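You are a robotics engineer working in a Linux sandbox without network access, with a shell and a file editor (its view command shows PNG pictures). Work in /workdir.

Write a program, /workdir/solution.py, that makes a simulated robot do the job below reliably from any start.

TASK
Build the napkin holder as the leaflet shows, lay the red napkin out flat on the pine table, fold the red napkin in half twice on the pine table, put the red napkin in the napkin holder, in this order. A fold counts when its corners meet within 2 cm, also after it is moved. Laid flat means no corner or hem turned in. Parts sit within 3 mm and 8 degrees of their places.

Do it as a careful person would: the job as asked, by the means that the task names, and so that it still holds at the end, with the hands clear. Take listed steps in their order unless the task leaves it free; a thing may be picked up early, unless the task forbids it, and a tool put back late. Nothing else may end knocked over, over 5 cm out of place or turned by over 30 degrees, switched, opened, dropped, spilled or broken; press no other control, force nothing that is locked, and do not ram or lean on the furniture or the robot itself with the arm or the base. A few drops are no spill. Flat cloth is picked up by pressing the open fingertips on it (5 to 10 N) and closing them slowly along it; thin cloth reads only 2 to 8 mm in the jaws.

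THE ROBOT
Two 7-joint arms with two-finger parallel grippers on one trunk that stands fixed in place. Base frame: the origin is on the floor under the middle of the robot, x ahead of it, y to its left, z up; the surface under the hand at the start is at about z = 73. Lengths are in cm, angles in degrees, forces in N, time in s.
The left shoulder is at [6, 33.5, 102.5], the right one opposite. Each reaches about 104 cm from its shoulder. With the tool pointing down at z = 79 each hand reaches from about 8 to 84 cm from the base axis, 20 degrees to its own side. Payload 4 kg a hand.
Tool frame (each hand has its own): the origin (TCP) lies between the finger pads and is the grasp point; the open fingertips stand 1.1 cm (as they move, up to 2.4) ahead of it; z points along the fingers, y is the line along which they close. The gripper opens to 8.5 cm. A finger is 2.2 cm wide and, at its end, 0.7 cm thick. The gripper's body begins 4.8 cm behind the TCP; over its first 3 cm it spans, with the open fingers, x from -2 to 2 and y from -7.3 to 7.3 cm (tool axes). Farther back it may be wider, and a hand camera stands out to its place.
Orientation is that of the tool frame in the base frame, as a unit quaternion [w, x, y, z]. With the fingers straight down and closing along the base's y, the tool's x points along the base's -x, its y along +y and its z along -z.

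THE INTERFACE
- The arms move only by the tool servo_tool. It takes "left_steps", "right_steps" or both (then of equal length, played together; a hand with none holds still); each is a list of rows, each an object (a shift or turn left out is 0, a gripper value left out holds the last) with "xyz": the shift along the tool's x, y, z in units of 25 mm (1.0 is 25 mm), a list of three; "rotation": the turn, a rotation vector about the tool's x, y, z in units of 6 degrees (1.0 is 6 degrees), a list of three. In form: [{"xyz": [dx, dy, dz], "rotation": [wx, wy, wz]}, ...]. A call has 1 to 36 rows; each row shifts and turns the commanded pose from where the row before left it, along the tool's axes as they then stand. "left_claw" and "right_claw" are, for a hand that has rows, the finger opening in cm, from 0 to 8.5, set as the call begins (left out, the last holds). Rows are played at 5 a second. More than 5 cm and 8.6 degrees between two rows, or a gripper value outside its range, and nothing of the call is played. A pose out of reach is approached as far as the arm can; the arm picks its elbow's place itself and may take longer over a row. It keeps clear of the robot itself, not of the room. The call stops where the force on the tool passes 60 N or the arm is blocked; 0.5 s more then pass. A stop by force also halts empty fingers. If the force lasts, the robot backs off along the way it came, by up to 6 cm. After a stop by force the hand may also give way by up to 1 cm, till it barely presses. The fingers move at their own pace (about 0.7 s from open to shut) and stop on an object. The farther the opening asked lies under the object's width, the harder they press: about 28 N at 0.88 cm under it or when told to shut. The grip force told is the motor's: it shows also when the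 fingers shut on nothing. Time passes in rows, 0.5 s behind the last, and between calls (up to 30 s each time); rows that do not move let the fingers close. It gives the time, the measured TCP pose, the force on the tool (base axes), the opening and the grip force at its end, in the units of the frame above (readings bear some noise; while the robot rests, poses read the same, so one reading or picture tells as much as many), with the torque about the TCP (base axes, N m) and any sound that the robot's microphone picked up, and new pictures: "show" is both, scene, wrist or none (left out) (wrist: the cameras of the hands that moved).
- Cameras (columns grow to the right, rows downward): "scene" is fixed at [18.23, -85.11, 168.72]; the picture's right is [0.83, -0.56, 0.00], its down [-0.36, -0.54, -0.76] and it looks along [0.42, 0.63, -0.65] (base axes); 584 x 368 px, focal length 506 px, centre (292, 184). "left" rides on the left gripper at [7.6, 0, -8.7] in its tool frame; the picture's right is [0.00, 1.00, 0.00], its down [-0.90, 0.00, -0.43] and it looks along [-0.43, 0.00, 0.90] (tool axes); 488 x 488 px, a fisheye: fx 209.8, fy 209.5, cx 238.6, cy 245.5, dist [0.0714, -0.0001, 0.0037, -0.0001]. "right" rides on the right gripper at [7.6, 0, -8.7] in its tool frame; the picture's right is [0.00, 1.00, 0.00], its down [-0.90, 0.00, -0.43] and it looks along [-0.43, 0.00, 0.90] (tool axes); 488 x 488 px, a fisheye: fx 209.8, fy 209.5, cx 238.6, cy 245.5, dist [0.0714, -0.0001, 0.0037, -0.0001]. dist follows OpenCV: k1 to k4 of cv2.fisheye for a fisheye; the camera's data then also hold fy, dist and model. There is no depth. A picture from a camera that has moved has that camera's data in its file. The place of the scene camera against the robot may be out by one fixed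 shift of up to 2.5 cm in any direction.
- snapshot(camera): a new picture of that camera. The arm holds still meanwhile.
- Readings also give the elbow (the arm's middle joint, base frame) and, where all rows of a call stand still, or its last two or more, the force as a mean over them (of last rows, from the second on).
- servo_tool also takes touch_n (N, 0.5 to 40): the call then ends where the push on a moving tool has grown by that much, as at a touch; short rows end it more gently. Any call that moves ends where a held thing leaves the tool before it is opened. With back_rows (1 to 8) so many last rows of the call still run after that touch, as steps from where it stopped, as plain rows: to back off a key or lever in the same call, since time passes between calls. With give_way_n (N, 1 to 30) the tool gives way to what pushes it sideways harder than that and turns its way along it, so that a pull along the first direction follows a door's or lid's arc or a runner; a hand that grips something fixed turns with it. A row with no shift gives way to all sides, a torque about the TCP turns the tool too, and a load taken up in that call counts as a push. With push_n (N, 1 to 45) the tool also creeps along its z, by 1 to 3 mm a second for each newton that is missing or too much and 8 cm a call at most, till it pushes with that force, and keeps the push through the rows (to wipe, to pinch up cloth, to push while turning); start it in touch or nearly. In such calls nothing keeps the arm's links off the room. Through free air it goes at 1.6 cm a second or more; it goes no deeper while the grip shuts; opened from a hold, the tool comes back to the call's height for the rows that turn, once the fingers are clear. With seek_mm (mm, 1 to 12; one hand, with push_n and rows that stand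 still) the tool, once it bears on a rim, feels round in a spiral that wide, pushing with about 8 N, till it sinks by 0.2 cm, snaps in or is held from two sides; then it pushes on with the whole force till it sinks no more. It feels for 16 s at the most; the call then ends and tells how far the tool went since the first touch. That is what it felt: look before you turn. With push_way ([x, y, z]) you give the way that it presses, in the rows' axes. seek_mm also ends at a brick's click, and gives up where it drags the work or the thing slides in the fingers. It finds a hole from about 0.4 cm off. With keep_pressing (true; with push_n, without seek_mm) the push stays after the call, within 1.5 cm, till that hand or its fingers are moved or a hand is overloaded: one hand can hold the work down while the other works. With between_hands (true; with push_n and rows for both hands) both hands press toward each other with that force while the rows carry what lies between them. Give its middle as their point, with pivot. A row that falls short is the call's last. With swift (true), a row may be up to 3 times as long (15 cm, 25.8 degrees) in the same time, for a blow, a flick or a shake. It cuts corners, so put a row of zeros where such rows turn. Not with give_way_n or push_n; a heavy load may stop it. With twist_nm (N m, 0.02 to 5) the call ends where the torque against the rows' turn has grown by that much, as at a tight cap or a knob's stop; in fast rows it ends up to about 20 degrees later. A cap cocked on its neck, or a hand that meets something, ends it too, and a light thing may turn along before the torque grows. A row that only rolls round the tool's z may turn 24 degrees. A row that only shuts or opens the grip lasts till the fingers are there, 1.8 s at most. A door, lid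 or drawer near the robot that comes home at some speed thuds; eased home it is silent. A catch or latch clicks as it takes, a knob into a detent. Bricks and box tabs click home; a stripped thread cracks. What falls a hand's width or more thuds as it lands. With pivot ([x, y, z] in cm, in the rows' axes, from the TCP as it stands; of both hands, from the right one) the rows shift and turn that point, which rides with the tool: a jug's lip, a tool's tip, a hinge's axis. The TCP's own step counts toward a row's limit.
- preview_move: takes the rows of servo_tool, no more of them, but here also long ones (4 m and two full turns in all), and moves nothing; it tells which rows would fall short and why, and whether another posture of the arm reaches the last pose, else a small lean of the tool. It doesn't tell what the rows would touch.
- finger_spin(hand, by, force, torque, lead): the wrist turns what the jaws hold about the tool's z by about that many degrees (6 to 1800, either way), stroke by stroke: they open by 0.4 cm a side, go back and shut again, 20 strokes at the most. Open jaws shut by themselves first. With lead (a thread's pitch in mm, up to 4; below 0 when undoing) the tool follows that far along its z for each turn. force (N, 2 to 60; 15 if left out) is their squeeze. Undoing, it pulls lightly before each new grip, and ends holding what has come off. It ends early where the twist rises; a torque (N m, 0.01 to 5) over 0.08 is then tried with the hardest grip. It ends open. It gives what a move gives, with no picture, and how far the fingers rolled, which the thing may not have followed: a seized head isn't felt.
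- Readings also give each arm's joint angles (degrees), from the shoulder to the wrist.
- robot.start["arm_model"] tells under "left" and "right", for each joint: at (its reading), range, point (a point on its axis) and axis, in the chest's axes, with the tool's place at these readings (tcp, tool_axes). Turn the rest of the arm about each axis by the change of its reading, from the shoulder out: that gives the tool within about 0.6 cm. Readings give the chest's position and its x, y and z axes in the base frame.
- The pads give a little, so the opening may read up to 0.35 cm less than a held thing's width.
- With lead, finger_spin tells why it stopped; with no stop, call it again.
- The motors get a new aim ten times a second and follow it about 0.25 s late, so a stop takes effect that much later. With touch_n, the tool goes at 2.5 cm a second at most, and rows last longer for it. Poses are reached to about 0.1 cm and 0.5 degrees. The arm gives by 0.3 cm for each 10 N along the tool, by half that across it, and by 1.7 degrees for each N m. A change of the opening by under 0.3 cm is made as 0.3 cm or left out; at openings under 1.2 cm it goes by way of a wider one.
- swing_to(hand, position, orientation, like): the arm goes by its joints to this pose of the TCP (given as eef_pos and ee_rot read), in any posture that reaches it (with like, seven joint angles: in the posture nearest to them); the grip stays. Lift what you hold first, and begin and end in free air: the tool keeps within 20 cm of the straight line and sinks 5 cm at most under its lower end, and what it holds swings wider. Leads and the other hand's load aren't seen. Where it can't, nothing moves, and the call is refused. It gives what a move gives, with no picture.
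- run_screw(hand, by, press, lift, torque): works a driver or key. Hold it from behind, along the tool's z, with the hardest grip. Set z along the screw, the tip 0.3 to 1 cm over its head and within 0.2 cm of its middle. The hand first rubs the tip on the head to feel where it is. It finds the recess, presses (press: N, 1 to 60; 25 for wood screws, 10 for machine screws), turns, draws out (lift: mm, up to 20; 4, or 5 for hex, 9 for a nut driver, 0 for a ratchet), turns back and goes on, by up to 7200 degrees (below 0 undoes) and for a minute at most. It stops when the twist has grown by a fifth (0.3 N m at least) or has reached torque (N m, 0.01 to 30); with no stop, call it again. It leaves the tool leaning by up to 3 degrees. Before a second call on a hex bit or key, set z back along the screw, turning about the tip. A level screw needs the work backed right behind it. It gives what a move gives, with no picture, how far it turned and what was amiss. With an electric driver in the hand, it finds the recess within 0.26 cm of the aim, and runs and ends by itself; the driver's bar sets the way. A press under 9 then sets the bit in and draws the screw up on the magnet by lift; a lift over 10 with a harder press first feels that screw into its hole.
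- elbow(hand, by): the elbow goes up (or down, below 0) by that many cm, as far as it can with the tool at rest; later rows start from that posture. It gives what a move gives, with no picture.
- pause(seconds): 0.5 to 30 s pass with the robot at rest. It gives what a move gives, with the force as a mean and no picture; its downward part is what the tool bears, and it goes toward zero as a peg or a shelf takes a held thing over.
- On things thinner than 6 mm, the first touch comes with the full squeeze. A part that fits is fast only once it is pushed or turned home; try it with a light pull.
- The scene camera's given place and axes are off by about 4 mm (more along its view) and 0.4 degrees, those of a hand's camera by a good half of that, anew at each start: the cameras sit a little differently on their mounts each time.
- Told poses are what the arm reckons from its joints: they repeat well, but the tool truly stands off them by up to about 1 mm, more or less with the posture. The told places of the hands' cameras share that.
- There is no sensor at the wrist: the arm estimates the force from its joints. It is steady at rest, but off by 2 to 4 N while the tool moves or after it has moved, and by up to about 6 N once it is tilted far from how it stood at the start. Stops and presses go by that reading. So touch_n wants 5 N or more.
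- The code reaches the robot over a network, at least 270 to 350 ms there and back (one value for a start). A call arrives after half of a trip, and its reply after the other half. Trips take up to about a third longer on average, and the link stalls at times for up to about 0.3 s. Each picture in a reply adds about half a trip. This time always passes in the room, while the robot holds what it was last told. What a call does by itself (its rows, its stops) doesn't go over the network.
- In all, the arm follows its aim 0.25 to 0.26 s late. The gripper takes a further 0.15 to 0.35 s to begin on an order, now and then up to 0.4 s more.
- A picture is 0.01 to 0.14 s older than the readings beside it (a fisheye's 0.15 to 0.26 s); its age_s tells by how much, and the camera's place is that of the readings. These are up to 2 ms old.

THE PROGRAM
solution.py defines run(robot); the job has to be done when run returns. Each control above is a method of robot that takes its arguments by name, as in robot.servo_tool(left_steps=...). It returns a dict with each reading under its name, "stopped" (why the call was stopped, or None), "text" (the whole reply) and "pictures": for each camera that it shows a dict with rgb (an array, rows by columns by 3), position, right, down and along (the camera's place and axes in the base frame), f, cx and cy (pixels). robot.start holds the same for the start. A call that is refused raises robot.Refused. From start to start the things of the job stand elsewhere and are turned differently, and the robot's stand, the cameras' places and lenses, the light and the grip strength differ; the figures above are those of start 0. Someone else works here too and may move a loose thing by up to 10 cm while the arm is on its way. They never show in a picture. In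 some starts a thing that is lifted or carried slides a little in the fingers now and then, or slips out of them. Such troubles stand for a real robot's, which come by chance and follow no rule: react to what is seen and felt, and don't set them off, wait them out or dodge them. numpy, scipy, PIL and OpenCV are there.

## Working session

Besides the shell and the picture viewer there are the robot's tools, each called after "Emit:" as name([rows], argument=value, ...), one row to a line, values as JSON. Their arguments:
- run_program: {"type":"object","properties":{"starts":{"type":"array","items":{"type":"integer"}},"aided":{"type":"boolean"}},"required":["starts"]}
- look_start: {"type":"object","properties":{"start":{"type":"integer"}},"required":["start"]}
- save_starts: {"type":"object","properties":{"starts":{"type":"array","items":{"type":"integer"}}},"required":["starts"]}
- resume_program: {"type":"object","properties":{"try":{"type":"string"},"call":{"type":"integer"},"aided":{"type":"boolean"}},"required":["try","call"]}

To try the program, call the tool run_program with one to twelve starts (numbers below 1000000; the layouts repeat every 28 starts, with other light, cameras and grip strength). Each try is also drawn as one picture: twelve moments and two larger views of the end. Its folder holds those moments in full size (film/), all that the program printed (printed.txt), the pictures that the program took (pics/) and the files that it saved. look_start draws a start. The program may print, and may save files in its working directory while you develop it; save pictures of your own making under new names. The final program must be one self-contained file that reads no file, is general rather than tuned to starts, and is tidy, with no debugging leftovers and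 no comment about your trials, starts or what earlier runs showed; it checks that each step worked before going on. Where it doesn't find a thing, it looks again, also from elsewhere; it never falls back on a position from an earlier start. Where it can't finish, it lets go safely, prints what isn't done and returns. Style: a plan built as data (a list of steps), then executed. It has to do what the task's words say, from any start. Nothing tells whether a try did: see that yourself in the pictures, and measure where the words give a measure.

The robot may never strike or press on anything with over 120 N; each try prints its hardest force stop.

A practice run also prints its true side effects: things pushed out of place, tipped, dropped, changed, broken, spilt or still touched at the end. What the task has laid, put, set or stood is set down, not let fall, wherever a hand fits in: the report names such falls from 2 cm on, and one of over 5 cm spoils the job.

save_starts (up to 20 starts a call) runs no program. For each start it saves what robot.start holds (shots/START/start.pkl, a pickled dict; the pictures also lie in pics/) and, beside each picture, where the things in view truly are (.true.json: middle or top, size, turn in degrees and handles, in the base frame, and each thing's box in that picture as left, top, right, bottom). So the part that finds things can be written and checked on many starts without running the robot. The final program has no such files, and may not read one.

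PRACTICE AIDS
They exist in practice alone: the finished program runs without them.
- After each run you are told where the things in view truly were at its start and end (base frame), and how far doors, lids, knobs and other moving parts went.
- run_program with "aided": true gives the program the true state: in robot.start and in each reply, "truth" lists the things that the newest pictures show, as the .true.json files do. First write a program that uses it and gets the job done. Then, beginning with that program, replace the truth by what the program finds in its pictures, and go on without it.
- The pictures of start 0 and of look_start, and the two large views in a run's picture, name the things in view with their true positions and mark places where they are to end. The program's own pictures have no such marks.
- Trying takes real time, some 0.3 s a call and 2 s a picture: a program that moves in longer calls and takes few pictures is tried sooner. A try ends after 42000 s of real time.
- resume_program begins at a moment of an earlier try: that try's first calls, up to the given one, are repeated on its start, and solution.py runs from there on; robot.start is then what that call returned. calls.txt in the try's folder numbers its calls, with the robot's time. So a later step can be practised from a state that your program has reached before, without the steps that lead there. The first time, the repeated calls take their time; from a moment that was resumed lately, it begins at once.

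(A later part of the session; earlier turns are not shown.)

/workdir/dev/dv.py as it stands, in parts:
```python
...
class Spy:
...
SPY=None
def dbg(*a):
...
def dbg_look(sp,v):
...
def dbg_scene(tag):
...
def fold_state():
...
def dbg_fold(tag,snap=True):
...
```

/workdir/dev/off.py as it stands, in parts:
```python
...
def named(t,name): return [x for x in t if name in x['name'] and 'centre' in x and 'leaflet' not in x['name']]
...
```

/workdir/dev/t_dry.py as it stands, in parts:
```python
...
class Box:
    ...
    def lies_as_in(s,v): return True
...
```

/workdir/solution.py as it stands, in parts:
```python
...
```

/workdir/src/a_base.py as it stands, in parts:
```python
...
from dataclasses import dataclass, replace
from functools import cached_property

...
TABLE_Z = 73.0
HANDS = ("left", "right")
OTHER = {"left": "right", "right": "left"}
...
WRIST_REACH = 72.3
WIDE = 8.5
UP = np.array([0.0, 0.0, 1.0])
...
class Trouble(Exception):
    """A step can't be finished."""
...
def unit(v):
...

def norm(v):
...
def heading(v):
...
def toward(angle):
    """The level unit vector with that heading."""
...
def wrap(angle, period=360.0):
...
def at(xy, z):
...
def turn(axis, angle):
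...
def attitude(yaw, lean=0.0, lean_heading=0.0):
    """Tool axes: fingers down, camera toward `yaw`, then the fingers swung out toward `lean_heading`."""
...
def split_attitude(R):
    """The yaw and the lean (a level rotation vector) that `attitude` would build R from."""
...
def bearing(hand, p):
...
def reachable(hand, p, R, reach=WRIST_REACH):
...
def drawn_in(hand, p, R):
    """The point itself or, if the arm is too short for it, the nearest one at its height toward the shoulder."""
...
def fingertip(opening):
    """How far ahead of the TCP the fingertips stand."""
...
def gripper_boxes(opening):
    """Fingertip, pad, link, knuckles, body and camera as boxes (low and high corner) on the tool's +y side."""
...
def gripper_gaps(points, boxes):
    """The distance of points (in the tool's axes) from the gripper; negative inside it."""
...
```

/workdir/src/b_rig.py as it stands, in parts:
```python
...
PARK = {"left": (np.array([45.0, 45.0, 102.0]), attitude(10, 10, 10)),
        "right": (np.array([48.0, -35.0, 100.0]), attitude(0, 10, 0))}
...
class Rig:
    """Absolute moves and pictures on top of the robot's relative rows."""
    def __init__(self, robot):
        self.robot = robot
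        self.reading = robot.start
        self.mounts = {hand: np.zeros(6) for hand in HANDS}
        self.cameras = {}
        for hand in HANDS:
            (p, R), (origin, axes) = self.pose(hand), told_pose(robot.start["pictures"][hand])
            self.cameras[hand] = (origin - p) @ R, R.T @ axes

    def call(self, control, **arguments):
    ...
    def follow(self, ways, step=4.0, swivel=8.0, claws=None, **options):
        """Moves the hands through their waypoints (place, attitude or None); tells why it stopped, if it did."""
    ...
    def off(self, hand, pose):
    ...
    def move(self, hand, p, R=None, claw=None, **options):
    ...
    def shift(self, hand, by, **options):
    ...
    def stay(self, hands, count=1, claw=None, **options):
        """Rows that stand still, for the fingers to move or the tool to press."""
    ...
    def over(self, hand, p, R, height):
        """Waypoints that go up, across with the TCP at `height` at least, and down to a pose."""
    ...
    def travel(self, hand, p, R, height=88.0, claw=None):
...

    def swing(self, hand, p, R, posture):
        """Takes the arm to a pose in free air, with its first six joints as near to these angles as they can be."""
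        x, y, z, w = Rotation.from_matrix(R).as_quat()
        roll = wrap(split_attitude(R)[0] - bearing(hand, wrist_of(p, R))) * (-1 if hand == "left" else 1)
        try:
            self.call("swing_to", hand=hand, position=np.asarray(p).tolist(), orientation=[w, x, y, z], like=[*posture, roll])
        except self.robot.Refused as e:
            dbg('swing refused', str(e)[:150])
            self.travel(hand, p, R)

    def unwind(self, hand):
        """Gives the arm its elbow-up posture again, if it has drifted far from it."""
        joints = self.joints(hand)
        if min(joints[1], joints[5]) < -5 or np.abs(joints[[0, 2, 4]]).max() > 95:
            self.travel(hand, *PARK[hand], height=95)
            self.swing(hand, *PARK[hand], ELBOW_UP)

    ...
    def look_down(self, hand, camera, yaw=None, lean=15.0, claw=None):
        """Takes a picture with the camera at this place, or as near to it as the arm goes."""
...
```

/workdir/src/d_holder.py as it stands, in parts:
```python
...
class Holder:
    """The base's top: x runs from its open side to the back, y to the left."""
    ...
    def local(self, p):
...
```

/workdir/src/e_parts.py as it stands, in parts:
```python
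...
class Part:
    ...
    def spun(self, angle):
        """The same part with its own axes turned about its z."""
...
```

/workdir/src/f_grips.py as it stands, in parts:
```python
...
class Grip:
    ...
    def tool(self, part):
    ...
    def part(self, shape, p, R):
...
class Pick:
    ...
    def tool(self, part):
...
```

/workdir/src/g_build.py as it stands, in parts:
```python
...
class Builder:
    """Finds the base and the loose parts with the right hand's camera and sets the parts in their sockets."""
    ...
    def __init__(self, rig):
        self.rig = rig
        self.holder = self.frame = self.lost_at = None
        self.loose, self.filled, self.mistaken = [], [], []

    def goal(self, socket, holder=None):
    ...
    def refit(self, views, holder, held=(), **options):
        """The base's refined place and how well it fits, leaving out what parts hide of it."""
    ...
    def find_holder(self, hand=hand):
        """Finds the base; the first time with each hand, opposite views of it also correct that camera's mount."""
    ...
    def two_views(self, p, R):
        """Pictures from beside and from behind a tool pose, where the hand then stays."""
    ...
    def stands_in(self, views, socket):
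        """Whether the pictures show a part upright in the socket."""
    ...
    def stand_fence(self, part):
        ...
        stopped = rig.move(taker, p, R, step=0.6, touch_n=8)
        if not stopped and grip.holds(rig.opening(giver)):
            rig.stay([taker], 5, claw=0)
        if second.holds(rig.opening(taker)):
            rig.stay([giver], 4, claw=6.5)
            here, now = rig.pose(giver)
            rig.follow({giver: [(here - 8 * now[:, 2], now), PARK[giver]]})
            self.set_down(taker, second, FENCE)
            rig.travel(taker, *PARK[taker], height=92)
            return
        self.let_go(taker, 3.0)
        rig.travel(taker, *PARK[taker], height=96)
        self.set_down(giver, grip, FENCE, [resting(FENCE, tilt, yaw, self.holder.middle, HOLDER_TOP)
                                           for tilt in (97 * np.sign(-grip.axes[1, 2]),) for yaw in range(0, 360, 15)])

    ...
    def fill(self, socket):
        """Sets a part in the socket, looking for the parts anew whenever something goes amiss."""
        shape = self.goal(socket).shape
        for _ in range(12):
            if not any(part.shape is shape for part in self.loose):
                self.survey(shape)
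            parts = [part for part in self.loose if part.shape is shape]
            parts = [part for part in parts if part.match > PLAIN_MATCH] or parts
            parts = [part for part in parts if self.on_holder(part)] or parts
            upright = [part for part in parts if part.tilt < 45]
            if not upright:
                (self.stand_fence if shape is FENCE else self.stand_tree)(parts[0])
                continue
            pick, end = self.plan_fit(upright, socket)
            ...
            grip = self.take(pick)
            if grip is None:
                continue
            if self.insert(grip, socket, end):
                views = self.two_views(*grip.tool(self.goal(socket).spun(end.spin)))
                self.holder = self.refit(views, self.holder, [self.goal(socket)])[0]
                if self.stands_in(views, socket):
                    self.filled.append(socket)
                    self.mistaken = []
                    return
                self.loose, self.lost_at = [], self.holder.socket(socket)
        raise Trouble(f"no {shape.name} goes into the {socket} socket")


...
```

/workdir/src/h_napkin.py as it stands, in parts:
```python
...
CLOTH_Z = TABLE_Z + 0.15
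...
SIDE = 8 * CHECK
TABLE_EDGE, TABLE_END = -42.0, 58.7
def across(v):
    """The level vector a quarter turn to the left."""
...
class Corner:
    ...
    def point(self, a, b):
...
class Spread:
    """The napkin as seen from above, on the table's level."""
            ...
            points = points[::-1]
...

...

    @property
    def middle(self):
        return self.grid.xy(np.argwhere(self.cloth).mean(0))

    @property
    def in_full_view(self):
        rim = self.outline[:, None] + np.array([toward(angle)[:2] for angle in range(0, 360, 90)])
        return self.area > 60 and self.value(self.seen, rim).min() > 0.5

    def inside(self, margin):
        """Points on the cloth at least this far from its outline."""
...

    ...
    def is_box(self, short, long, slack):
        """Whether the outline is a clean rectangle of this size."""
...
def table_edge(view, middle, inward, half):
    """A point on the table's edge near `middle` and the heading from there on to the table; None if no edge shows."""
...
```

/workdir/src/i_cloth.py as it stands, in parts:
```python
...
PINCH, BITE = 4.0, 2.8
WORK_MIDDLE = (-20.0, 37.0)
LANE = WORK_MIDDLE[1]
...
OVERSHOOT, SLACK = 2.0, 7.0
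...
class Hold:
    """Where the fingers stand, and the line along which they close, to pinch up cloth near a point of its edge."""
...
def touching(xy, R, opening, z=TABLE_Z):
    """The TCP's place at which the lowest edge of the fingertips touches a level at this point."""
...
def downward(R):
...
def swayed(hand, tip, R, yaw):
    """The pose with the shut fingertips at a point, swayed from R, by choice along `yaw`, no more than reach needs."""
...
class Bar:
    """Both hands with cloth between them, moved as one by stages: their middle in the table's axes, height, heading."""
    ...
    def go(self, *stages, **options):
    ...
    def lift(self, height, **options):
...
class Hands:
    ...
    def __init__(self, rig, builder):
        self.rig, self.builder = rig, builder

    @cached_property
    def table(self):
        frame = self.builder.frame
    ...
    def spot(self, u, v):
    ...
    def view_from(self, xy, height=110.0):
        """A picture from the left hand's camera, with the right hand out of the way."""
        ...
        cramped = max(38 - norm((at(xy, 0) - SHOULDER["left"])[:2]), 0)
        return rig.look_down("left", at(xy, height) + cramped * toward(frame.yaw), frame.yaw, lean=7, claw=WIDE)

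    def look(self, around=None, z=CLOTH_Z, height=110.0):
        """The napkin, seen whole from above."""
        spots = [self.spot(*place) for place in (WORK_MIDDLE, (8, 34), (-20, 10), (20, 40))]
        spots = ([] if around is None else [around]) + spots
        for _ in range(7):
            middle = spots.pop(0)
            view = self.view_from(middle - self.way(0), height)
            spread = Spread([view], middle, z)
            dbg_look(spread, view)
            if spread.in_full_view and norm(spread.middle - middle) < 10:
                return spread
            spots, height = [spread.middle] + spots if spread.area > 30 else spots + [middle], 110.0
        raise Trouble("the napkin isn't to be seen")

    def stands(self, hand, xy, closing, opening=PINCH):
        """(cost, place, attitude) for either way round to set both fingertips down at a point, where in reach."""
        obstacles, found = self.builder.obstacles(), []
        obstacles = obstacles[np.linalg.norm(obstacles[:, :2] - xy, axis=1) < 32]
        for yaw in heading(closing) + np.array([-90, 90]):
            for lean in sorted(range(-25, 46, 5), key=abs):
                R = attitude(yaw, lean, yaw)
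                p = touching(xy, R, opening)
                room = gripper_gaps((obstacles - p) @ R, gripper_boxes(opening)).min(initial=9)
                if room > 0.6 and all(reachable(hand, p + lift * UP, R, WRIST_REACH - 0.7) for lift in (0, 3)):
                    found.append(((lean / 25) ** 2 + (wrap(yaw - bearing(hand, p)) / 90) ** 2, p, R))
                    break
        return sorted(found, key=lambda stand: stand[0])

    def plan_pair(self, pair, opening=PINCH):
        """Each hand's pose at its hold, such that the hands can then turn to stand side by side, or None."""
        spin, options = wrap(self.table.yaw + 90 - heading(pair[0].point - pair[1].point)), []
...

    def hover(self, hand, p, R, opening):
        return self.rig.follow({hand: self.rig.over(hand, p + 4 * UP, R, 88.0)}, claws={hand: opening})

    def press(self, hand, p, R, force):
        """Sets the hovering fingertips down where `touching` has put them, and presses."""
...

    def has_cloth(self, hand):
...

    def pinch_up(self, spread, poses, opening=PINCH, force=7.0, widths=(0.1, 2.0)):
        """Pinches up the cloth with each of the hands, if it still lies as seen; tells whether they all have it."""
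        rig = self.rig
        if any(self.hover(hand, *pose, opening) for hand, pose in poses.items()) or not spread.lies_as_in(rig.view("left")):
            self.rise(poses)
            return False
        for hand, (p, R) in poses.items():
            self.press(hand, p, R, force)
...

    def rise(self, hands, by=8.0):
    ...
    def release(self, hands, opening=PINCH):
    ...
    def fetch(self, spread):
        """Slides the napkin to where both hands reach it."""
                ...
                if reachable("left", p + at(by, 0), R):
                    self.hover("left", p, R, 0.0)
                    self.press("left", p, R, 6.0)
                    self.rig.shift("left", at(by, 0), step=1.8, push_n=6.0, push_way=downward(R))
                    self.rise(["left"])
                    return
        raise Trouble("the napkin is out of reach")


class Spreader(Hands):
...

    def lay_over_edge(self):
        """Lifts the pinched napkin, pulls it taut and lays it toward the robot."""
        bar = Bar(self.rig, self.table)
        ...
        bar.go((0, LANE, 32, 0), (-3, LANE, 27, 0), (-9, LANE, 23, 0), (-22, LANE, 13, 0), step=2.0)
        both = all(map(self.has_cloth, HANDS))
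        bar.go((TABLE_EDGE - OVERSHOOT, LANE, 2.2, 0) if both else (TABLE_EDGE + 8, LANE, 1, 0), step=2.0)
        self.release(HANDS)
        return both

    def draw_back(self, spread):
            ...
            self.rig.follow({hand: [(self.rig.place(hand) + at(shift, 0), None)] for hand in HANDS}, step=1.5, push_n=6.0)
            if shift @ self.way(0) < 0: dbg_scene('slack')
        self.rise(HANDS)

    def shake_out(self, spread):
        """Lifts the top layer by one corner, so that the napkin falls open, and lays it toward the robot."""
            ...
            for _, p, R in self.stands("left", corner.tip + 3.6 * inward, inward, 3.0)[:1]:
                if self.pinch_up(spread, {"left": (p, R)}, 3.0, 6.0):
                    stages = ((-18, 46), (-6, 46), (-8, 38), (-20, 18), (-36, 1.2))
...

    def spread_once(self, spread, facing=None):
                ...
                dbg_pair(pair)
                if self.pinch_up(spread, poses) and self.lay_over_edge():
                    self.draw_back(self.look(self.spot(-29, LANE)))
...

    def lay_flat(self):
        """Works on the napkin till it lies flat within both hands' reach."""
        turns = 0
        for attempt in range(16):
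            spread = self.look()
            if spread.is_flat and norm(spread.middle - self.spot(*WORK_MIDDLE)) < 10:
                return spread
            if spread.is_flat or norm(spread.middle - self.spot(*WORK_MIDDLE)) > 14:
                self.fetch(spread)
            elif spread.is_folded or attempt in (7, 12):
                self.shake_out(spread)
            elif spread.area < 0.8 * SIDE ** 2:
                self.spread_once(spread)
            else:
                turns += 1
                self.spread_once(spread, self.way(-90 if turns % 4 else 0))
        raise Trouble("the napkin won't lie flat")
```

```bash
cd /workdir && cp src/j_fold.py dev/j_fold_v1.py && cp src/i_cloth.py dev/i_cloth_v3.py && python - <<'E'
import re
def sub(f,a,b,n=1):
    s=open(f).read(); assert s.count(a)>=1,(f,a); open(f,'w').write(s.replace(a,b) if n==0 else s.replace(a,b,n))
f='src/i_cloth.py'
sub(f,'''        self.rig, self.builder = rig, builder

    @cached_property
    def table''','''        self.rig, self.builder, self.spread = rig, builder, None

    @cached_property
    def table''')
sub(f,'''        return rig.look_down("left", at(xy, height) + cramped * toward(frame.yaw), frame.yaw, lean=7, claw=WIDE)
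''','''        return rig.look_down("left", at(xy, height) + cramped * toward(frame.yaw), frame.yaw, 7 - min(2 * cramped, 13), WIDE)
''')
s=open(f).read()
a=s.index('    def look(self, around'); b=s.index('    def plan_pair')
s=s[:a]+'''    def look(self, around=None, z=CLOTH_Z, height=110.0):
        """The napkin, seen whole from above."""
        spots = [self.spot(*place) for place in ((8, 34), WORK_MIDDLE, (-15, 5), (20, 40))]
        spots = ([] if around is None else [around]) + spots
        for attempt in range(8):
            middle = spots.pop(0)
            view = self.view_from(middle - self.way(0), height)
            self.spread = spread = Spread([view], middle, z)
            dbg_look(spread, view)
            if spread.area > 60 and norm(spread.middle - middle) < (10 if spread.in_full_view else 2 * (attempt > 1)):
                return spread
            spots, height = [spread.middle] + spots if spread.area > 30 else spots + [middle], 110.0
        raise Trouble("the napkin isn't to be seen")

    def stands(self, hand, xy, closing, opening=PINCH):
        """(cost, place, attitude) for either way round to set both fingertips down at a point, where in reach."""
        z = HOLDER_TOP if np.abs(self.builder.holder.local(xy)).max() < HOLDER_HALF - 3 else TABLE_Z
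        obstacles, found = self.builder.obstacles(), []
        obstacles = obstacles[(np.linalg.norm(obstacles[:, :2] - xy, axis=1) < 32) & (obstacles[:, 2] > z + 0.1)]
        for yaw in heading(closing) + np.array([-90, 90]):
            for lean in sorted(range(-25, 46, 5), key=abs):
                R = attitude(yaw, lean, yaw)
                p = touching(xy, R, opening, z)
                room = gripper_gaps((obstacles - p) @ R, gripper_boxes(opening)).min(initial=9)
                if room > 0.6 and all(reachable(hand, p + lift * UP, R, WRIST_REACH - 0.7) for lift in (0, 3)):
                    found.append(((lean / 25) ** 2 + (wrap(yaw - bearing(hand, p)) / 90) ** 2, p, R))
                    break
        return sorted(found, key=lambda stand: stand[0])

'''+s[b:]
a=s.index('    def hover(self'); b=s.index('    def press(self')
s=s[:a]+'''    def hover(self, poses, opening):
        """Brings the hands over their poses; tells whether they got there and the napkin still lies as last seen."""
        rig = self.rig
        stopped = any(rig.follow({hand: rig.over(hand, p + 4 * UP, R, 88.0)}, claws={hand: opening})
                      for hand, (p, R) in poses.items())
        if stopped or not self.spread.lies_as_in(rig.view("left")):
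            self.rise(poses)
            return False
        return True

'''+s[b:]
open(f,'w').write(s)
sub(f,'''    def pinch_up(self, spread, poses, opening=PINCH, force=7.0, widths=(0.1, 2.0)):
        """Pinches up the cloth with each of the hands, if it still lies as seen; tells whether they all have it."""
        rig = self.rig
        if any(self.hover(hand, *pose, opening) for hand, pose in poses.items()) or not spread.lies_as_in(rig.view("left")):
            self.rise(poses)
            return False
''','''    def pinch_up(self, poses, opening=PINCH, force=7.0, widths=(0.1, 2.0)):
        """Pinches up the cloth with each of the hands; tells whether they all have it."""
        rig = self.rig
        if not self.hover(poses, opening):
            return False
''')
sub(f,'''                    self.hover("left", p, R, 0.0)
                    self.press("left", p, R, 6.0)
                    self.rig.shift("left", at(by, 0), step=1.8, push_n=6.0, push_way=downward(R))
                    self.rise(["left"])
                    return
''','''                    if self.hover({"left": (p, R)}, 0.0):
                        self.press("left", p, R, 6.0)
                        self.rig.shift("left", at(by, 0), step=1.8, push_n=6.0, push_way=downward(R))
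                        self.rise(["left"])
                    return
''')
sub(f,'''    def lay_over_edge(self):
        """Lifts the pinched napkin, pulls it taut and lays it toward the robot."""''','''    def lay_over_edge(self, wide_open):
        """Lifts the pinched napkin, pulls it taut and lays it toward the robot; a bunched one stays short of the edge."""''')
sub(f,'''        both = all(map(self.has_cloth, HANDS))
        bar.go((TABLE_EDGE - OVERSHOOT, LANE, 2.2, 0) if both else (TABLE_EDGE + 8, LANE, 1, 0), step=2.0)
        self.release(HANDS)
        return both
''','''        safe = wide_open and bar.width > 21 and all(map(self.has_cloth, HANDS))
        bar.go((TABLE_EDGE - OVERSHOOT, LANE, 2.2, 0) if safe else (TABLE_EDGE + 10, LANE, 1, 0), step=2.0)
        self.release(HANDS)
        return safe
''')
sub(f,'''        for hand in HANDS:
            self.hover(hand, *poses[hand], 0.0)
            self.press(hand, *poses[hand], 6.0)
''','''        if not self.hover(poses, 0.0):
            return None
        for hand in HANDS:
            self.press(hand, *poses[hand], 6.0)
''')
sub(f,"            if shift @ self.way(0) < 0: dbg_scene('slack')\n","")
sub(f,'self.pinch_up(spread, {"left": (p, R)}, 3.0, 6.0)','self.pinch_up({"left": (p, R)}, 3.0, 6.0)')
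sub(f,'''                if self.pinch_up(spread, poses) and self.lay_over_edge():''','''                wide_open = spread.area > 0.45 * SIDE ** 2 and max(hold.worth for hold in pair) > 1.0
                if self.pinch_up(poses) and self.lay_over_edge(wide_open):''')
s=open(f).read()
a=s.index('    def lay_flat')
s=s[:a]+'''    def lay_flat(self):
        """Works on the napkin till it lies flat within both hands' reach."""
        turns, middle = 0, self.spot(*WORK_MIDDLE)
        for attempt in range(20):
            spread = self.look(middle if attempt else self.spread and self.spread.middle)
            if spread.is_flat and norm(spread.middle - middle) < 10:
                return True
            if np.abs(self.builder.holder.local(spread.outline)).max(1).min() < HOLDER_HALF:
                self.shake_out(spread)
            elif spread.is_flat or norm(spread.middle - middle) > 14:
                self.fetch(spread)
            elif spread.is_folded or attempt % 6 == 5:
                self.shake_out(spread)
            elif spread.area < 0.8 * SIDE ** 2:
                self.spread_once(spread)
            else:
                turns += 1
                self.spread_once(spread, self.way(-90 if turns % 4 else 0))
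        return False
'''
open(f,'w').write(s)

f='src/h_napkin.py'
sub(f,'''    @property
    def is_folded(self):''','''    @property
    def is_halved(self):
        return self.is_box(15.0, 30.3, 2.0)

    @property
    def is_quartered(self):
        return self.is_box(15.2, 15.2, 2.0)

    @property
    def is_folded(self):''')

f='src/g_build.py'
sub(f,'''        self.loose, self.filled, self.mistaken = [], [], []
''','''        self.loose, self.filled, self.mistaken, self.last_grips = [], [], [], {}
''')
sub(f,'''                views = self.two_views(*grip.tool(self.goal(socket).spun(end.spin)))
                self.holder = self.refit(views, self.holder, [self.goal(socket)])[0]
                if self.stands_in(views, socket):
                    self.filled.append(socket)
                    self.mistaken = []
                    return
                self.loose, self.lost_at = [], self.holder.socket(socket)
        raise Trouble(f"no {shape.name} goes into the {socket} socket")
''','''                self.last_grips[socket] = grip, end.spin
                self.inspect(socket)
        return socket in self.filled

    def inspect(self, socket):
        """Looks closely at a socket and notes whether its part stands in it."""
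        grip, spin = self.last_grips[socket]
        views = self.two_views(*grip.tool(self.goal(socket).spun(spin)))
        self.filled = [other for other in self.filled if other != socket]
        self.holder = self.refit(views, self.holder, [self.goal(socket)])[0]
        if self.stands_in(views, socket):
            self.filled, self.mistaken = self.filled + [socket], []
        else:
            self.loose, self.lost_at = [], self.holder.socket(socket)

    def begin(self):
        """Finds the bare base with either hand's camera."""
        for hand in HANDS:
            self.rig.park(OTHER[hand])
            self.find_holder(hand)
        return True

    def is_complete(self):
        """Looks whether all parts still stand in their sockets."""
        self.rig.park(OTHER[self.hand])
        self.find_holder()
        views = [self.rig.look_down(self.hand, self.holder.point(-6, y, 96), claw=WIDE) for y in (5, -5)]
        for socket in [socket for socket in self.filled if not self.stands_in(views, socket)]:
            self.inspect(socket)
        self.rig.park(self.hand)
        return len(self.filled) == len(SLOTS) + len(HOLES)
''')
sub(f,'''        for _ in range(12):
            if not any(part.shape''','''        for _ in range(12):
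            if socket in self.filled:
                break
            if not any(part.shape''')
sub(f,"rig.travel(taker, *PARK[taker], height=92)","rig.park(taker)")
sub(f,"rig.travel(taker, *PARK[taker], height=96)","rig.park(taker)")
f='src/b_rig.py'
sub(f,'''            self.travel(hand, *PARK[hand], height=95)
''','''            self.park(hand)
''')
sub(f,'''    def swing(self''','''    def park(self, hand):
        if self.off(hand, PARK[hand]):
            self.travel(hand, *PARK[hand], height=95)

    def put_down_all(self):
        """Lowers whatever the hands hold till it bears on something, lets go and draws them back."""
        holding = [hand for hand in HANDS if self.reading[hand + "_grip_force"] > 2 and self.opening(hand) > 0.1]
        if holding:
            self.follow({hand: [(at(self.place(hand), TABLE_Z + 2.5), None)] for hand in holding}, step=0.5, touch_n=7)
        for hand in holding:
            self.stay([hand], 4, claw=min(self.opening(hand) + 3, WIDE))
        for hand in HANDS:
            self.park(hand)

    def swing(self''')
sub('src/a_base.py','from functools import cached_property','from functools import cached_property, partial')
E
cat > src/j_fold.py <<'E'


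# ---------------------------------------------------------------- folding

FREE = dict(height=6.0, over=0.1, jut=2.0, bias=0.25, run=22.0, pull=0.0, lean=45, low=2.6)
CLAMP_ROW = -25.0


class Folder(Spreader):
    """Folds the napkin, and lets it jut out over the table's left end where the left hand is to take it by its faces."""

    def fold_once(self):
        """Lifts the flat napkin at both ends of the crease and lays the hanging halves down together."""
        middles = (self.spread.square + np.roll(self.spread.square, -1, 0)) / 2
        left, right = (max(middles, key=lambda point: point @ self.way(angle)) for angle in (90, -90))
        way = unit(left - right)
        left, right = (end - FREE['bias'] * across(way) for end in (left, right))
        poses = self.plan_pair([Hold(left - 1.3 * way, across(way)), Hold(right + 1.3 * way, across(way))], 4.4)
        if not poses:
            self.spread_once(self.spread, self.way(180))
        if not poses or not self.pinch_up(poses, 4.4, 7.0, (0.1, 0.5)):
            return False
        bar, run = Bar(self.rig, self.table), FREE['run']
        bar.width += FREE['pull']
        bar.lift(19, step=1.2)
        stages = [(CLAMP_ROW - SIDE / 4 + share * run, LANE + 2, height, 0)
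                  for share, height in ((1, 19), (1, 17.5), (0.87, 14), (0.6, 10.5), (0.27, 4.5), (0, 0.9))]
        bar.go(stages[0], step=1.5, swivel=4)
        self.rig.stay(HANDS, 5)
        bar.go(*stages[1:], step=1.2)
        self.release(HANDS, 3.5)
        self.look_closely(self.spot(CLAMP_ROW, LANE + 2))
        dbg_fold('F1', 0)
        return self.spread.is_halved

    def look_closely(self, around, support=TABLE_Z):
        return self.look(around, support + 0.35, support + 29)

    @cached_property
    def end(self):
        """The place on the table's left edge where the napkin is taken, and the heading from there on to the table."""
        for place in ((0, -6), (4, -12), (-5, -2)):
            view = self.view_from(self.spot(CLAMP_ROW + place[0], TABLE_END + place[1]), 100)
            if edge := table_edge(view, self.spot(CLAMP_ROW, TABLE_END), self.table.yaw - 90, 12):
                return edge
        raise Trouble("the table's left end isn't to be seen")

    def inland(self, distance, height=0.0):
        return self.end[0] + distance * toward(self.end[1]) + height * UP

    def slide(self, xy, yaw, *stages):
        """Presses on the napkin with open fingers and takes it through stages of place and turn."""
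        R = attitude(yaw)
        p = touching(xy, R, WIDE)
        if self.hover({"left": (p, R)}, WIDE):
            self.press("left", p, R, 8.0)
            way = [(at(xy, self.rig.place("left")[2]), attitude(yaw + spin)) for xy, spin in stages]
            self.rig.follow({"left": way}, step=1.2, swivel=4, push_n=8.0)
            self.rise(["left"])

    def jut(self, facing, overhang, corner=False):
        """Slides and turns the napkin till the side or corner that now faces this way juts out by that much."""
        outward = self.end[1] + 180
        for _ in range(8):
            box = self.spread.box
            outs = (box if corner else (box + np.roll(box, 1, 0)) / 2) - box.mean(0)
            out = max(outs, key=lambda out: out @ toward(facing)[:2])
            half = (SIDE / 8 ** 0.5 if corner else SIDE / 2) - 0.1
            middle = box.mean(0) - out + half * unit(out)
            spin, to = wrap(outward - heading(out)), self.inland(half - overhang)[:2]
            dbg('jut', round(spin, 1), np.round(self.table.local(to) - self.table.local(middle), 1))
            slack = 2.0 if corner else 1.0
            if abs(spin) < 2 * slack and abs((to - middle) @ toward(outward)[:2]) < 0.35 * slack and norm(to - middle) < 0.8:
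                return (self.end[0][:2] - middle) @ toward(self.end[1])[:2] + half
            free = self.spot(-21, 38)
            stages = [(free, 0), (free, spin)] if abs(spin) > 25 else []
            if abs(spin) > 25 or norm(to - middle) > 16:
                to = to - 3 * toward(outward)[:2]
            to = to + 0.25 * unit(to - middle)
            yaw = min(heading(out) + np.arange(0, 360, 90), key=lambda yaw: abs(wrap(yaw + spin / 2 - self.table.yaw)))
            self.slide(middle, yaw, *stages, (to, spin))
            facing = heading(out) + wrap(split_attitude(self.rig.pose("left")[1])[0] - yaw)
            if not self.look_closely(to).is_folded:
                break
        raise Trouble("the napkin can't be brought to the table's edge")

    def clamp(self, overhang):
        """Brings one finger up under the jutting cloth and shuts the other on it; tells whether the hand has it."""
        rig, R = self.rig, attitude(self.end[1] + 90, 42, self.end[1])

        def pose(out, height, opening):
            return self.inland(-out, height) - R @ (0, -opening / 2, fingertip(opening)), R

        rig.swing("left", drawn_in("left", pose(-2, 11, 6)[0], R), R, (-24, 55, 34, 80, -50, 90))
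        if not rig.move("left", *pose(overhang + 1.5, 1.4, 6), claw=6) and self.spread.lies_as_in(rig.view("left")):
            stages = ((overhang + 1.5, -2.8), (0.7, -2.8), (1.0, -1.3), (0.8, -0.5))
            rig.follow({"left": [pose(*stage, 6) for stage in stages]}, step=0.8, touch_n=8)
            dbg_view()
            for out, height, opening in ((0.6, -0.3, 4.5), (0.45, -0.1, 3.2), (0.35, 0.0, 2.0)):
                rig.move("left", *pose(out, height, opening), claw=opening)
            rig.stay(["left"], 4, claw=0)
            dbg_view('clamped')
            if self.has_cloth("left"):
                return True
            rig.move("left", *pose(overhang + 3, 1.4, 3), claw=3, step=0.5)
        self.rise(["left"])
        return False

    def take_at_edge(self, facing, overhang, corner=False):
        """Takes the side or corner of the napkin that now faces this way; gives how far it juts out then."""
        for _ in range(4):
            jutting = self.jut(facing, overhang, corner)
            if self.clamp(jutting):
                return jutting
            facing = self.end[1] + 180
            if not self.look_closely(self.spread.middle).is_folded:
                break
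        raise Trouble("the napkin can't be taken at the table's edge")

    def fold_again(self):
        """Takes the left end of the halved napkin and lays it over on the right one."""
        rig, inward = self.rig, self.end[1]
        overhang = self.take_at_edge(inward + 180, FREE['jut'])

        def pose(distance, height, lean):
            R = attitude(inward + 90, lean, inward)
            return self.inland(distance, height) - fingertip(0) * R[:, 2], R

        last, high, lean, low = SIDE - 2 * overhang - 0.3 + FREE['over'], FREE['height'], -FREE['lean'], FREE['low']
        rig.follow({"left": [pose(*stage) for stage in ((1.2, 2.4, 20), (3, 3, -10), (6, 3, -30))]}, step=0.6, swivel=4)
        rig.follow({"left": [pose(*stage) for stage in ((12, high, lean), (last - 5, high, lean), (last, low, lean))]}, step=0.8)
        dbg_view('held')
        rig.stay(["left"], 4, claw=3.5)
        rig.follow({"left": [pose(last + 2, low + 0.6, lean), pose(last + 5, low + 2, lean)]}, step=0.6)
        self.rise(["left"])
        self.look_closely(self.inland(0.75 * SIDE - overhang)[:2])
        dbg_fold('F2', 0)
        return self.spread.is_quartered

    def put_in_holder(self):
        """Carries the folded napkin by its four corners and lays it along the holder's diagonal."""
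        rig, builder, inward = self.rig, self.builder, self.end[1]
        self.take_at_edge(self.table.yaw - 45, 3.0, corner=True)
        builder.find_holder()
        rig.park("right")
        holder, yaw = builder.holder, builder.holder.yaw + 45

        def pose(along, height):
            return swayed("left", holder.point(0, 0, HOLDER_TOP + height) + along * toward(yaw + 90), attitude(yaw), yaw - 90)

        way = [swayed("left", self.inland(by, height), attitude(inward + 90, lean, inward), inward)
               for by, height, lean in ((1.5, 6, 35), (5, 13, 20), (12, 20, 0), (14, 25, 0))]
        rig.follow({"left": way}, step=1.2, swivel=4)
        dbg_fold('hang')
        rig.follow({"left": [pose(25, 27), pose(-8, 27), pose(-11.5, 21)]}, step=1.5, swivel=4)
        rig.stay(["left"], 5)
        rig.follow({"left": [pose(*stage) for stage in ((-11.5, 19), (-9, 16.5), (-3, 13), (3, 7.5), (6.6, 0.8))]}, step=1.0)
        dbg_fold('laid')
        rig.stay(["left"], 4, claw=3.0)
        rig.follow({"left": [pose(8, 1.4), pose(9, 2.6), pose(9.5, 4), pose(9.5, 10)]}, step=0.6)
        spread = self.look_closely(holder.point(-3, 3)[:2], HOLDER_TOP)
        dbg_fold('END', 0)
        return spread.is_quartered and np.abs(holder.local(spread.outline)).max() < SOCKET_OFFSET
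E
cat > src/k_plan.py <<'E'


# ---------------------------------------------------------------- the plan

@dataclass
class Step:
    """`act` does the step and tells whether it worked; if not, the plan goes on from `back` steps before it."""
    name: str
    act: callable
    back: int = 0
    tries: int = 2


def make_plan(builder, folder):
    fences = [Step(f"set a fence in the {slot} slot", partial(builder.fill, slot)) for slot in SLOTS]
    trees = [Step(f"set a tree in the {hole} hole", partial(builder.fill, hole)) for hole in HOLES]
    return [Step("find the holder's base", builder.begin),
            *fences,
            *trees,
            Step("see that the holder is complete", builder.is_complete, back=len(fences + trees), tries=3),
            Step("lay the napkin out flat", folder.lay_flat, tries=3),
            Step("fold the napkin in half", folder.fold_once, back=1, tries=10),
            Step("fold the napkin in half again", folder.fold_again, back=2, tries=5),
            Step("put the napkin in the holder", folder.put_in_holder, back=3, tries=3),
            Step("see that the holder is still complete", builder.is_complete)]


def execute(plan, rig):
    """Works through the plan; gives the steps that aren't done."""
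    index = 0
    while index < len(plan):
        step = plan[index]
        dbg('STEP', step.name)
        try:
            done = step.act()
        except (Trouble, rig.robot.Refused) as trouble:
            print(f"{step.name}: {trouble}")
            rig.put_down_all()
            done = False
        step.tries -= not done
        if not step.tries:
            break
        index += 1 if done else -step.back
    return plan[index:]


def run(robot):
    rig = Rig(robot)
    builder = Builder(rig)
    undone = execute(make_plan(builder, Folder(rig, builder)), rig)
    rig.put_down_all()
    print("Not done: " + "; ".join(step.name for step in undone) if undone else "All steps are done.")
E
cat >> dev/dv.py <<'E'
def dbg_view(tag=None):
    if not SPY: return
    SPY.snapshot(camera='left')
    if tag: dbg_fold(tag,0)
def dbg_end(spy):
    spy.snapshot(camera='scene'); h=named(spy.truth,'napkin holder')[0]
    print('SEATED',sum(abs(t['foot_top_z'][0]-75)<0.15 and t['tilt']<3 for t in named(spy.truth,'fence')+named(spy.truth,'tree')),fold_state()[:24])
E
cat dev/dry.py dev/t_dry.py
```

```text
# a stand-in robot that only tracks poses, to catch errors before a run
exec(open('/workdir/dev/off.py').read())
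class Dry:
    class Refused(Exception): pass
    def __init__(s,start=13):
        s.start=pickle.load(open(f'/workdir/shots/{start}/start.pkl','rb')); s.r=dict(s.start); s.bad=0
    def swing_to(s,**kw): raise s.Refused()
    def servo_tool(s,**kw):
        r=s.r=dict(s.r)
        for h in HANDS:
            w,x,y,z=r[h+'_ee_rot']; R=Rotation.from_quat([x,y,z,w]).as_matrix(); p=np.array(r[h+'_eef_pos'],float)
            for row in kw.get(h+'_steps',[]):
                assert norm(row['xyz'])<2 and norm(row.get('rotation',[0]))<8.6/6,row
                p=p+R@row['xyz']*2.5; R=R@rotation(6*np.array(row.get('rotation',[0,0,0.])))
            if h+'_steps' in kw and not reachable(h,p,R,73): print('unreach',h,np.round(p),round(stretch(h,p,R)),round(wrap(split_attitude(R)[0]-bearing(h,wrist_of(p,R)))),round(wrist_bend(h,p,R)))
            x,y,z,w=Rotation.from_matrix(R).as_quat(); r[h+'_ee_rot']=[w,x,y,z]; r[h+'_eef_pos']=p.tolist()
            j=list(r[h+'_joint angles']); j[6]=wrap(split_attitude(R)[0]-bearing(h,wrist_of(p,R)))*(-1 if h=='left' else 1); r[h+'_joint angles']=j
            if h+'_claw' in kw: r[h+'_width']=max(kw[h+'_claw'],0.2)
        r['stopped']=None; return r
def dry(run,n):
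    pics,t=load(run,n); rig=Rig(Dry()); b=Builder(rig); h=[x for x in load(run,2)[1]+load(run,3)[1]+t if x['name']=='napkin holder' and 'centre' in x][0] if 0 else None
    for f in sorted(glob.glob(sorted(glob.glob(f'/workdir/runs/*{run}'))[-1]+'/pic_*.pkl')):
        hs=[x for x in pickle.load(open(f,'rb'))[1] or [] if x['name']=='napkin holder' and 'centre' in x]
        if hs: h=hs[0]; break
    b.holder=b.frame=Holder(np.array(h['centre'][:2]),h['yaw']+90); b.filled=[*SLOTS,*HOLES]
    rig.follow({'left':[PARK['left']],'right':[([50,-15,99],attitude(15,15,15))]})
    return rig,b,Spread([mkview([p for c,p in pics.items() if c!='scene'][0])],named(t,'red napkin')[0]['centre'])
exec(open('/workdir/dev/dry.py').read())
import json
class Box:
    z=73.2
    def __init__(s,t,u,v,a,b,yaw=0):
        s.middle=t.point(u,v)[:2]; s.box=s.square=np.array([s.middle+x*a/2*toward(t.yaw+yaw)[:2]+y*b/2*toward(t.yaw+yaw+90)[:2] for x,y in ((1,1),(-1,1),(-1,-1),(1,-1))])
    def lies_as_in(s,v): return True
def setup(n):
    T=[]
    for f in glob.glob(f'/workdir/shots/{n}/**/*.true.json',recursive=True):
        j=json.load(open(f)); T+=j if isinstance(j,list) else j.get('things',[])
    h=[x for x in T if x['name']=='napkin holder' and 'centre' in x][0]; t=[x for x in T if x['name']=='pine table'][0]
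    rig=Rig(Dry()); b=Builder(rig); b.holder=b.frame=Holder(np.array(h['centre'][:2]),h['yaw']+90); b.filled=[*SLOTS,*HOLES]
    rig.follow({'left':[PARK['left']],'right':[([50,-15,99],attitude(15,15,15))]}); rig.view=lambda h:None
    s=Folder(rig,b); yaw=t['yaw']+90; m=b.frame.point(-42,35); m=m+toward(yaw)*((np.array(t['top'])-m)@toward(yaw)-39)
    s.table=Holder((m+42*toward(yaw)-35*toward(yaw+90))[:2],yaw)
    end=np.array(t['top'])+80*toward(yaw+90); e=s.table.point(-25,58,73); e=e+toward(yaw+90)*((end-e)@toward(yaw+90))
    globals()['table_edge']=lambda *a:(e,yaw-90)
    paths=rig.paths; rig.gap=99
    def checked(ways,*a):
        P=paths(ways,*a); n=len(next(iter(P.values())))
        for l,r in zip(*[P.get(h,[rig.pose(h)]*n) for h in HANDS]):
            rig.gap=min(rig.gap,gripper_gaps((gripper_points(*l,4)-r[0])@r[1],gripper_boxes(4)).min())
        return P
    rig.paths=checked
    return rig,b,s,s.table.local(e)[1]
if __name__=='__main__':
  for n in (0,7,9,12,13,16,19,20,22,25):
    rig,b,s,e=setup(n); t=s.table; y=t.yaw
    s.look=lambda *a:Box(t,-25,e+1.9-15.5,31,31); s.fold_once(Box(t,-20,37,31,31))
    s.look=lambda *a:Box(t,-25,e+1.9-15.5,15.4,31); s.view_from(s.spot(-25,37)); s.fold_again(Box(t,-25,37,31,15.4),y)
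    s.look=lambda *a:Box(t,-25,e+3-10.9,15.4,15.4,45); s.clamp(s.jut(Box(t,-25,37,15.4,15.4),y-45,3,True)); s.carry(); print(n,'gap',round(rig.gap,1))
```

```bash
cd /workdir && python - <<'E'
def sub(f,a,b):
    s=open(f).read(); assert s.count(a)==1,(f,a); open(f,'w').write(s.replace(a,b))
sub('src/i_cloth.py','''            self.spread = spread = Spread([view], middle, z)''','''            spread = Spread([view], middle, z)''')
sub('src/i_cloth.py','''2 * (attempt > 1)):
                return spread''','''2 * (attempt > 1)):
                self.spread = spread
                return spread''')
s=open('dev/t_dry.py').read()
s=s[:s.index("    s.look=lambda *a:Box(t,-25,e+1.9-15.5,31,31)")]+'''    Box.is_halved=Box.is_quartered=Box.is_folded=True; Box.outline=np.zeros((3,2)); b.find_holder=lambda:None
    def looks(*a):
        def f(*_): s.spread=Box(t,*a); return s.spread
        s.look=f
    s.spread=Box(t,-20,37,31,31); looks(-25,39,15.4,31); s.fold_once()
    looks(-25,e+1.9-15.5,15.4,31); s.view_from(s.spot(-25,37)); s.fold_again()
    s.spread=Box(t,-25,37,15.4,15.4); looks(-25,e+3-10.9,15.4,15.4,45); s.put_in_holder(); rig.put_down_all(); print(n,'gap',round(rig.gap,1))
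'''
open('dev/t_dry.py','w').write(s)
E
cat > dev/sub.py <<'E'
def sub(f,a,b):
    f='/workdir/'+f; s=open(f).read(); assert s.count(a)==1,(f,a,s.count(a)); open(f,'w').write(s.replace(a,b))
def between(f,a,b,new):
    f='/workdir/'+f; s=open(f).read(); i=s.index(a); j=s.index(b,i) if b else len(s); open(f,'w').write(s[:i]+new+s[j:])
E
python dev/t_dry.py 2>&1 | tail -20
cat > dev/sol_full.py <<'E'
exec(open('/workdir/dev/off.py').read())
import os,traceback
START=int(os.getcwd().split('start')[-1].split('_')[0])
real_run=run
def run(robot):
    global SPY,FRAME
    SPY=spy=Spy(robot)
    if spy.truth:
        spy.snapshot(camera='scene'); h=named(spy.truth,'napkin holder')[0]; FRAME=Holder(np.array(h['centre'][:2]),h['yaw']+90)
    try: real_run(spy)
    except Exception: print(traceback.format_exc()[-500:])
    if spy.truth: dbg_end(spy)
E
cp dev/sol_full.py solution.py; python -m pyflakes --version
```

```text
0 gap 9.3
7 gap 8.9
9 gap 11.8
12 gap 9.1
13 gap 11.1
16 gap 10.8
19 gap 11.0
20 gap 11.1
22 gap 10.3
25 gap 11.0
python3.13: No module named pyflakes
```

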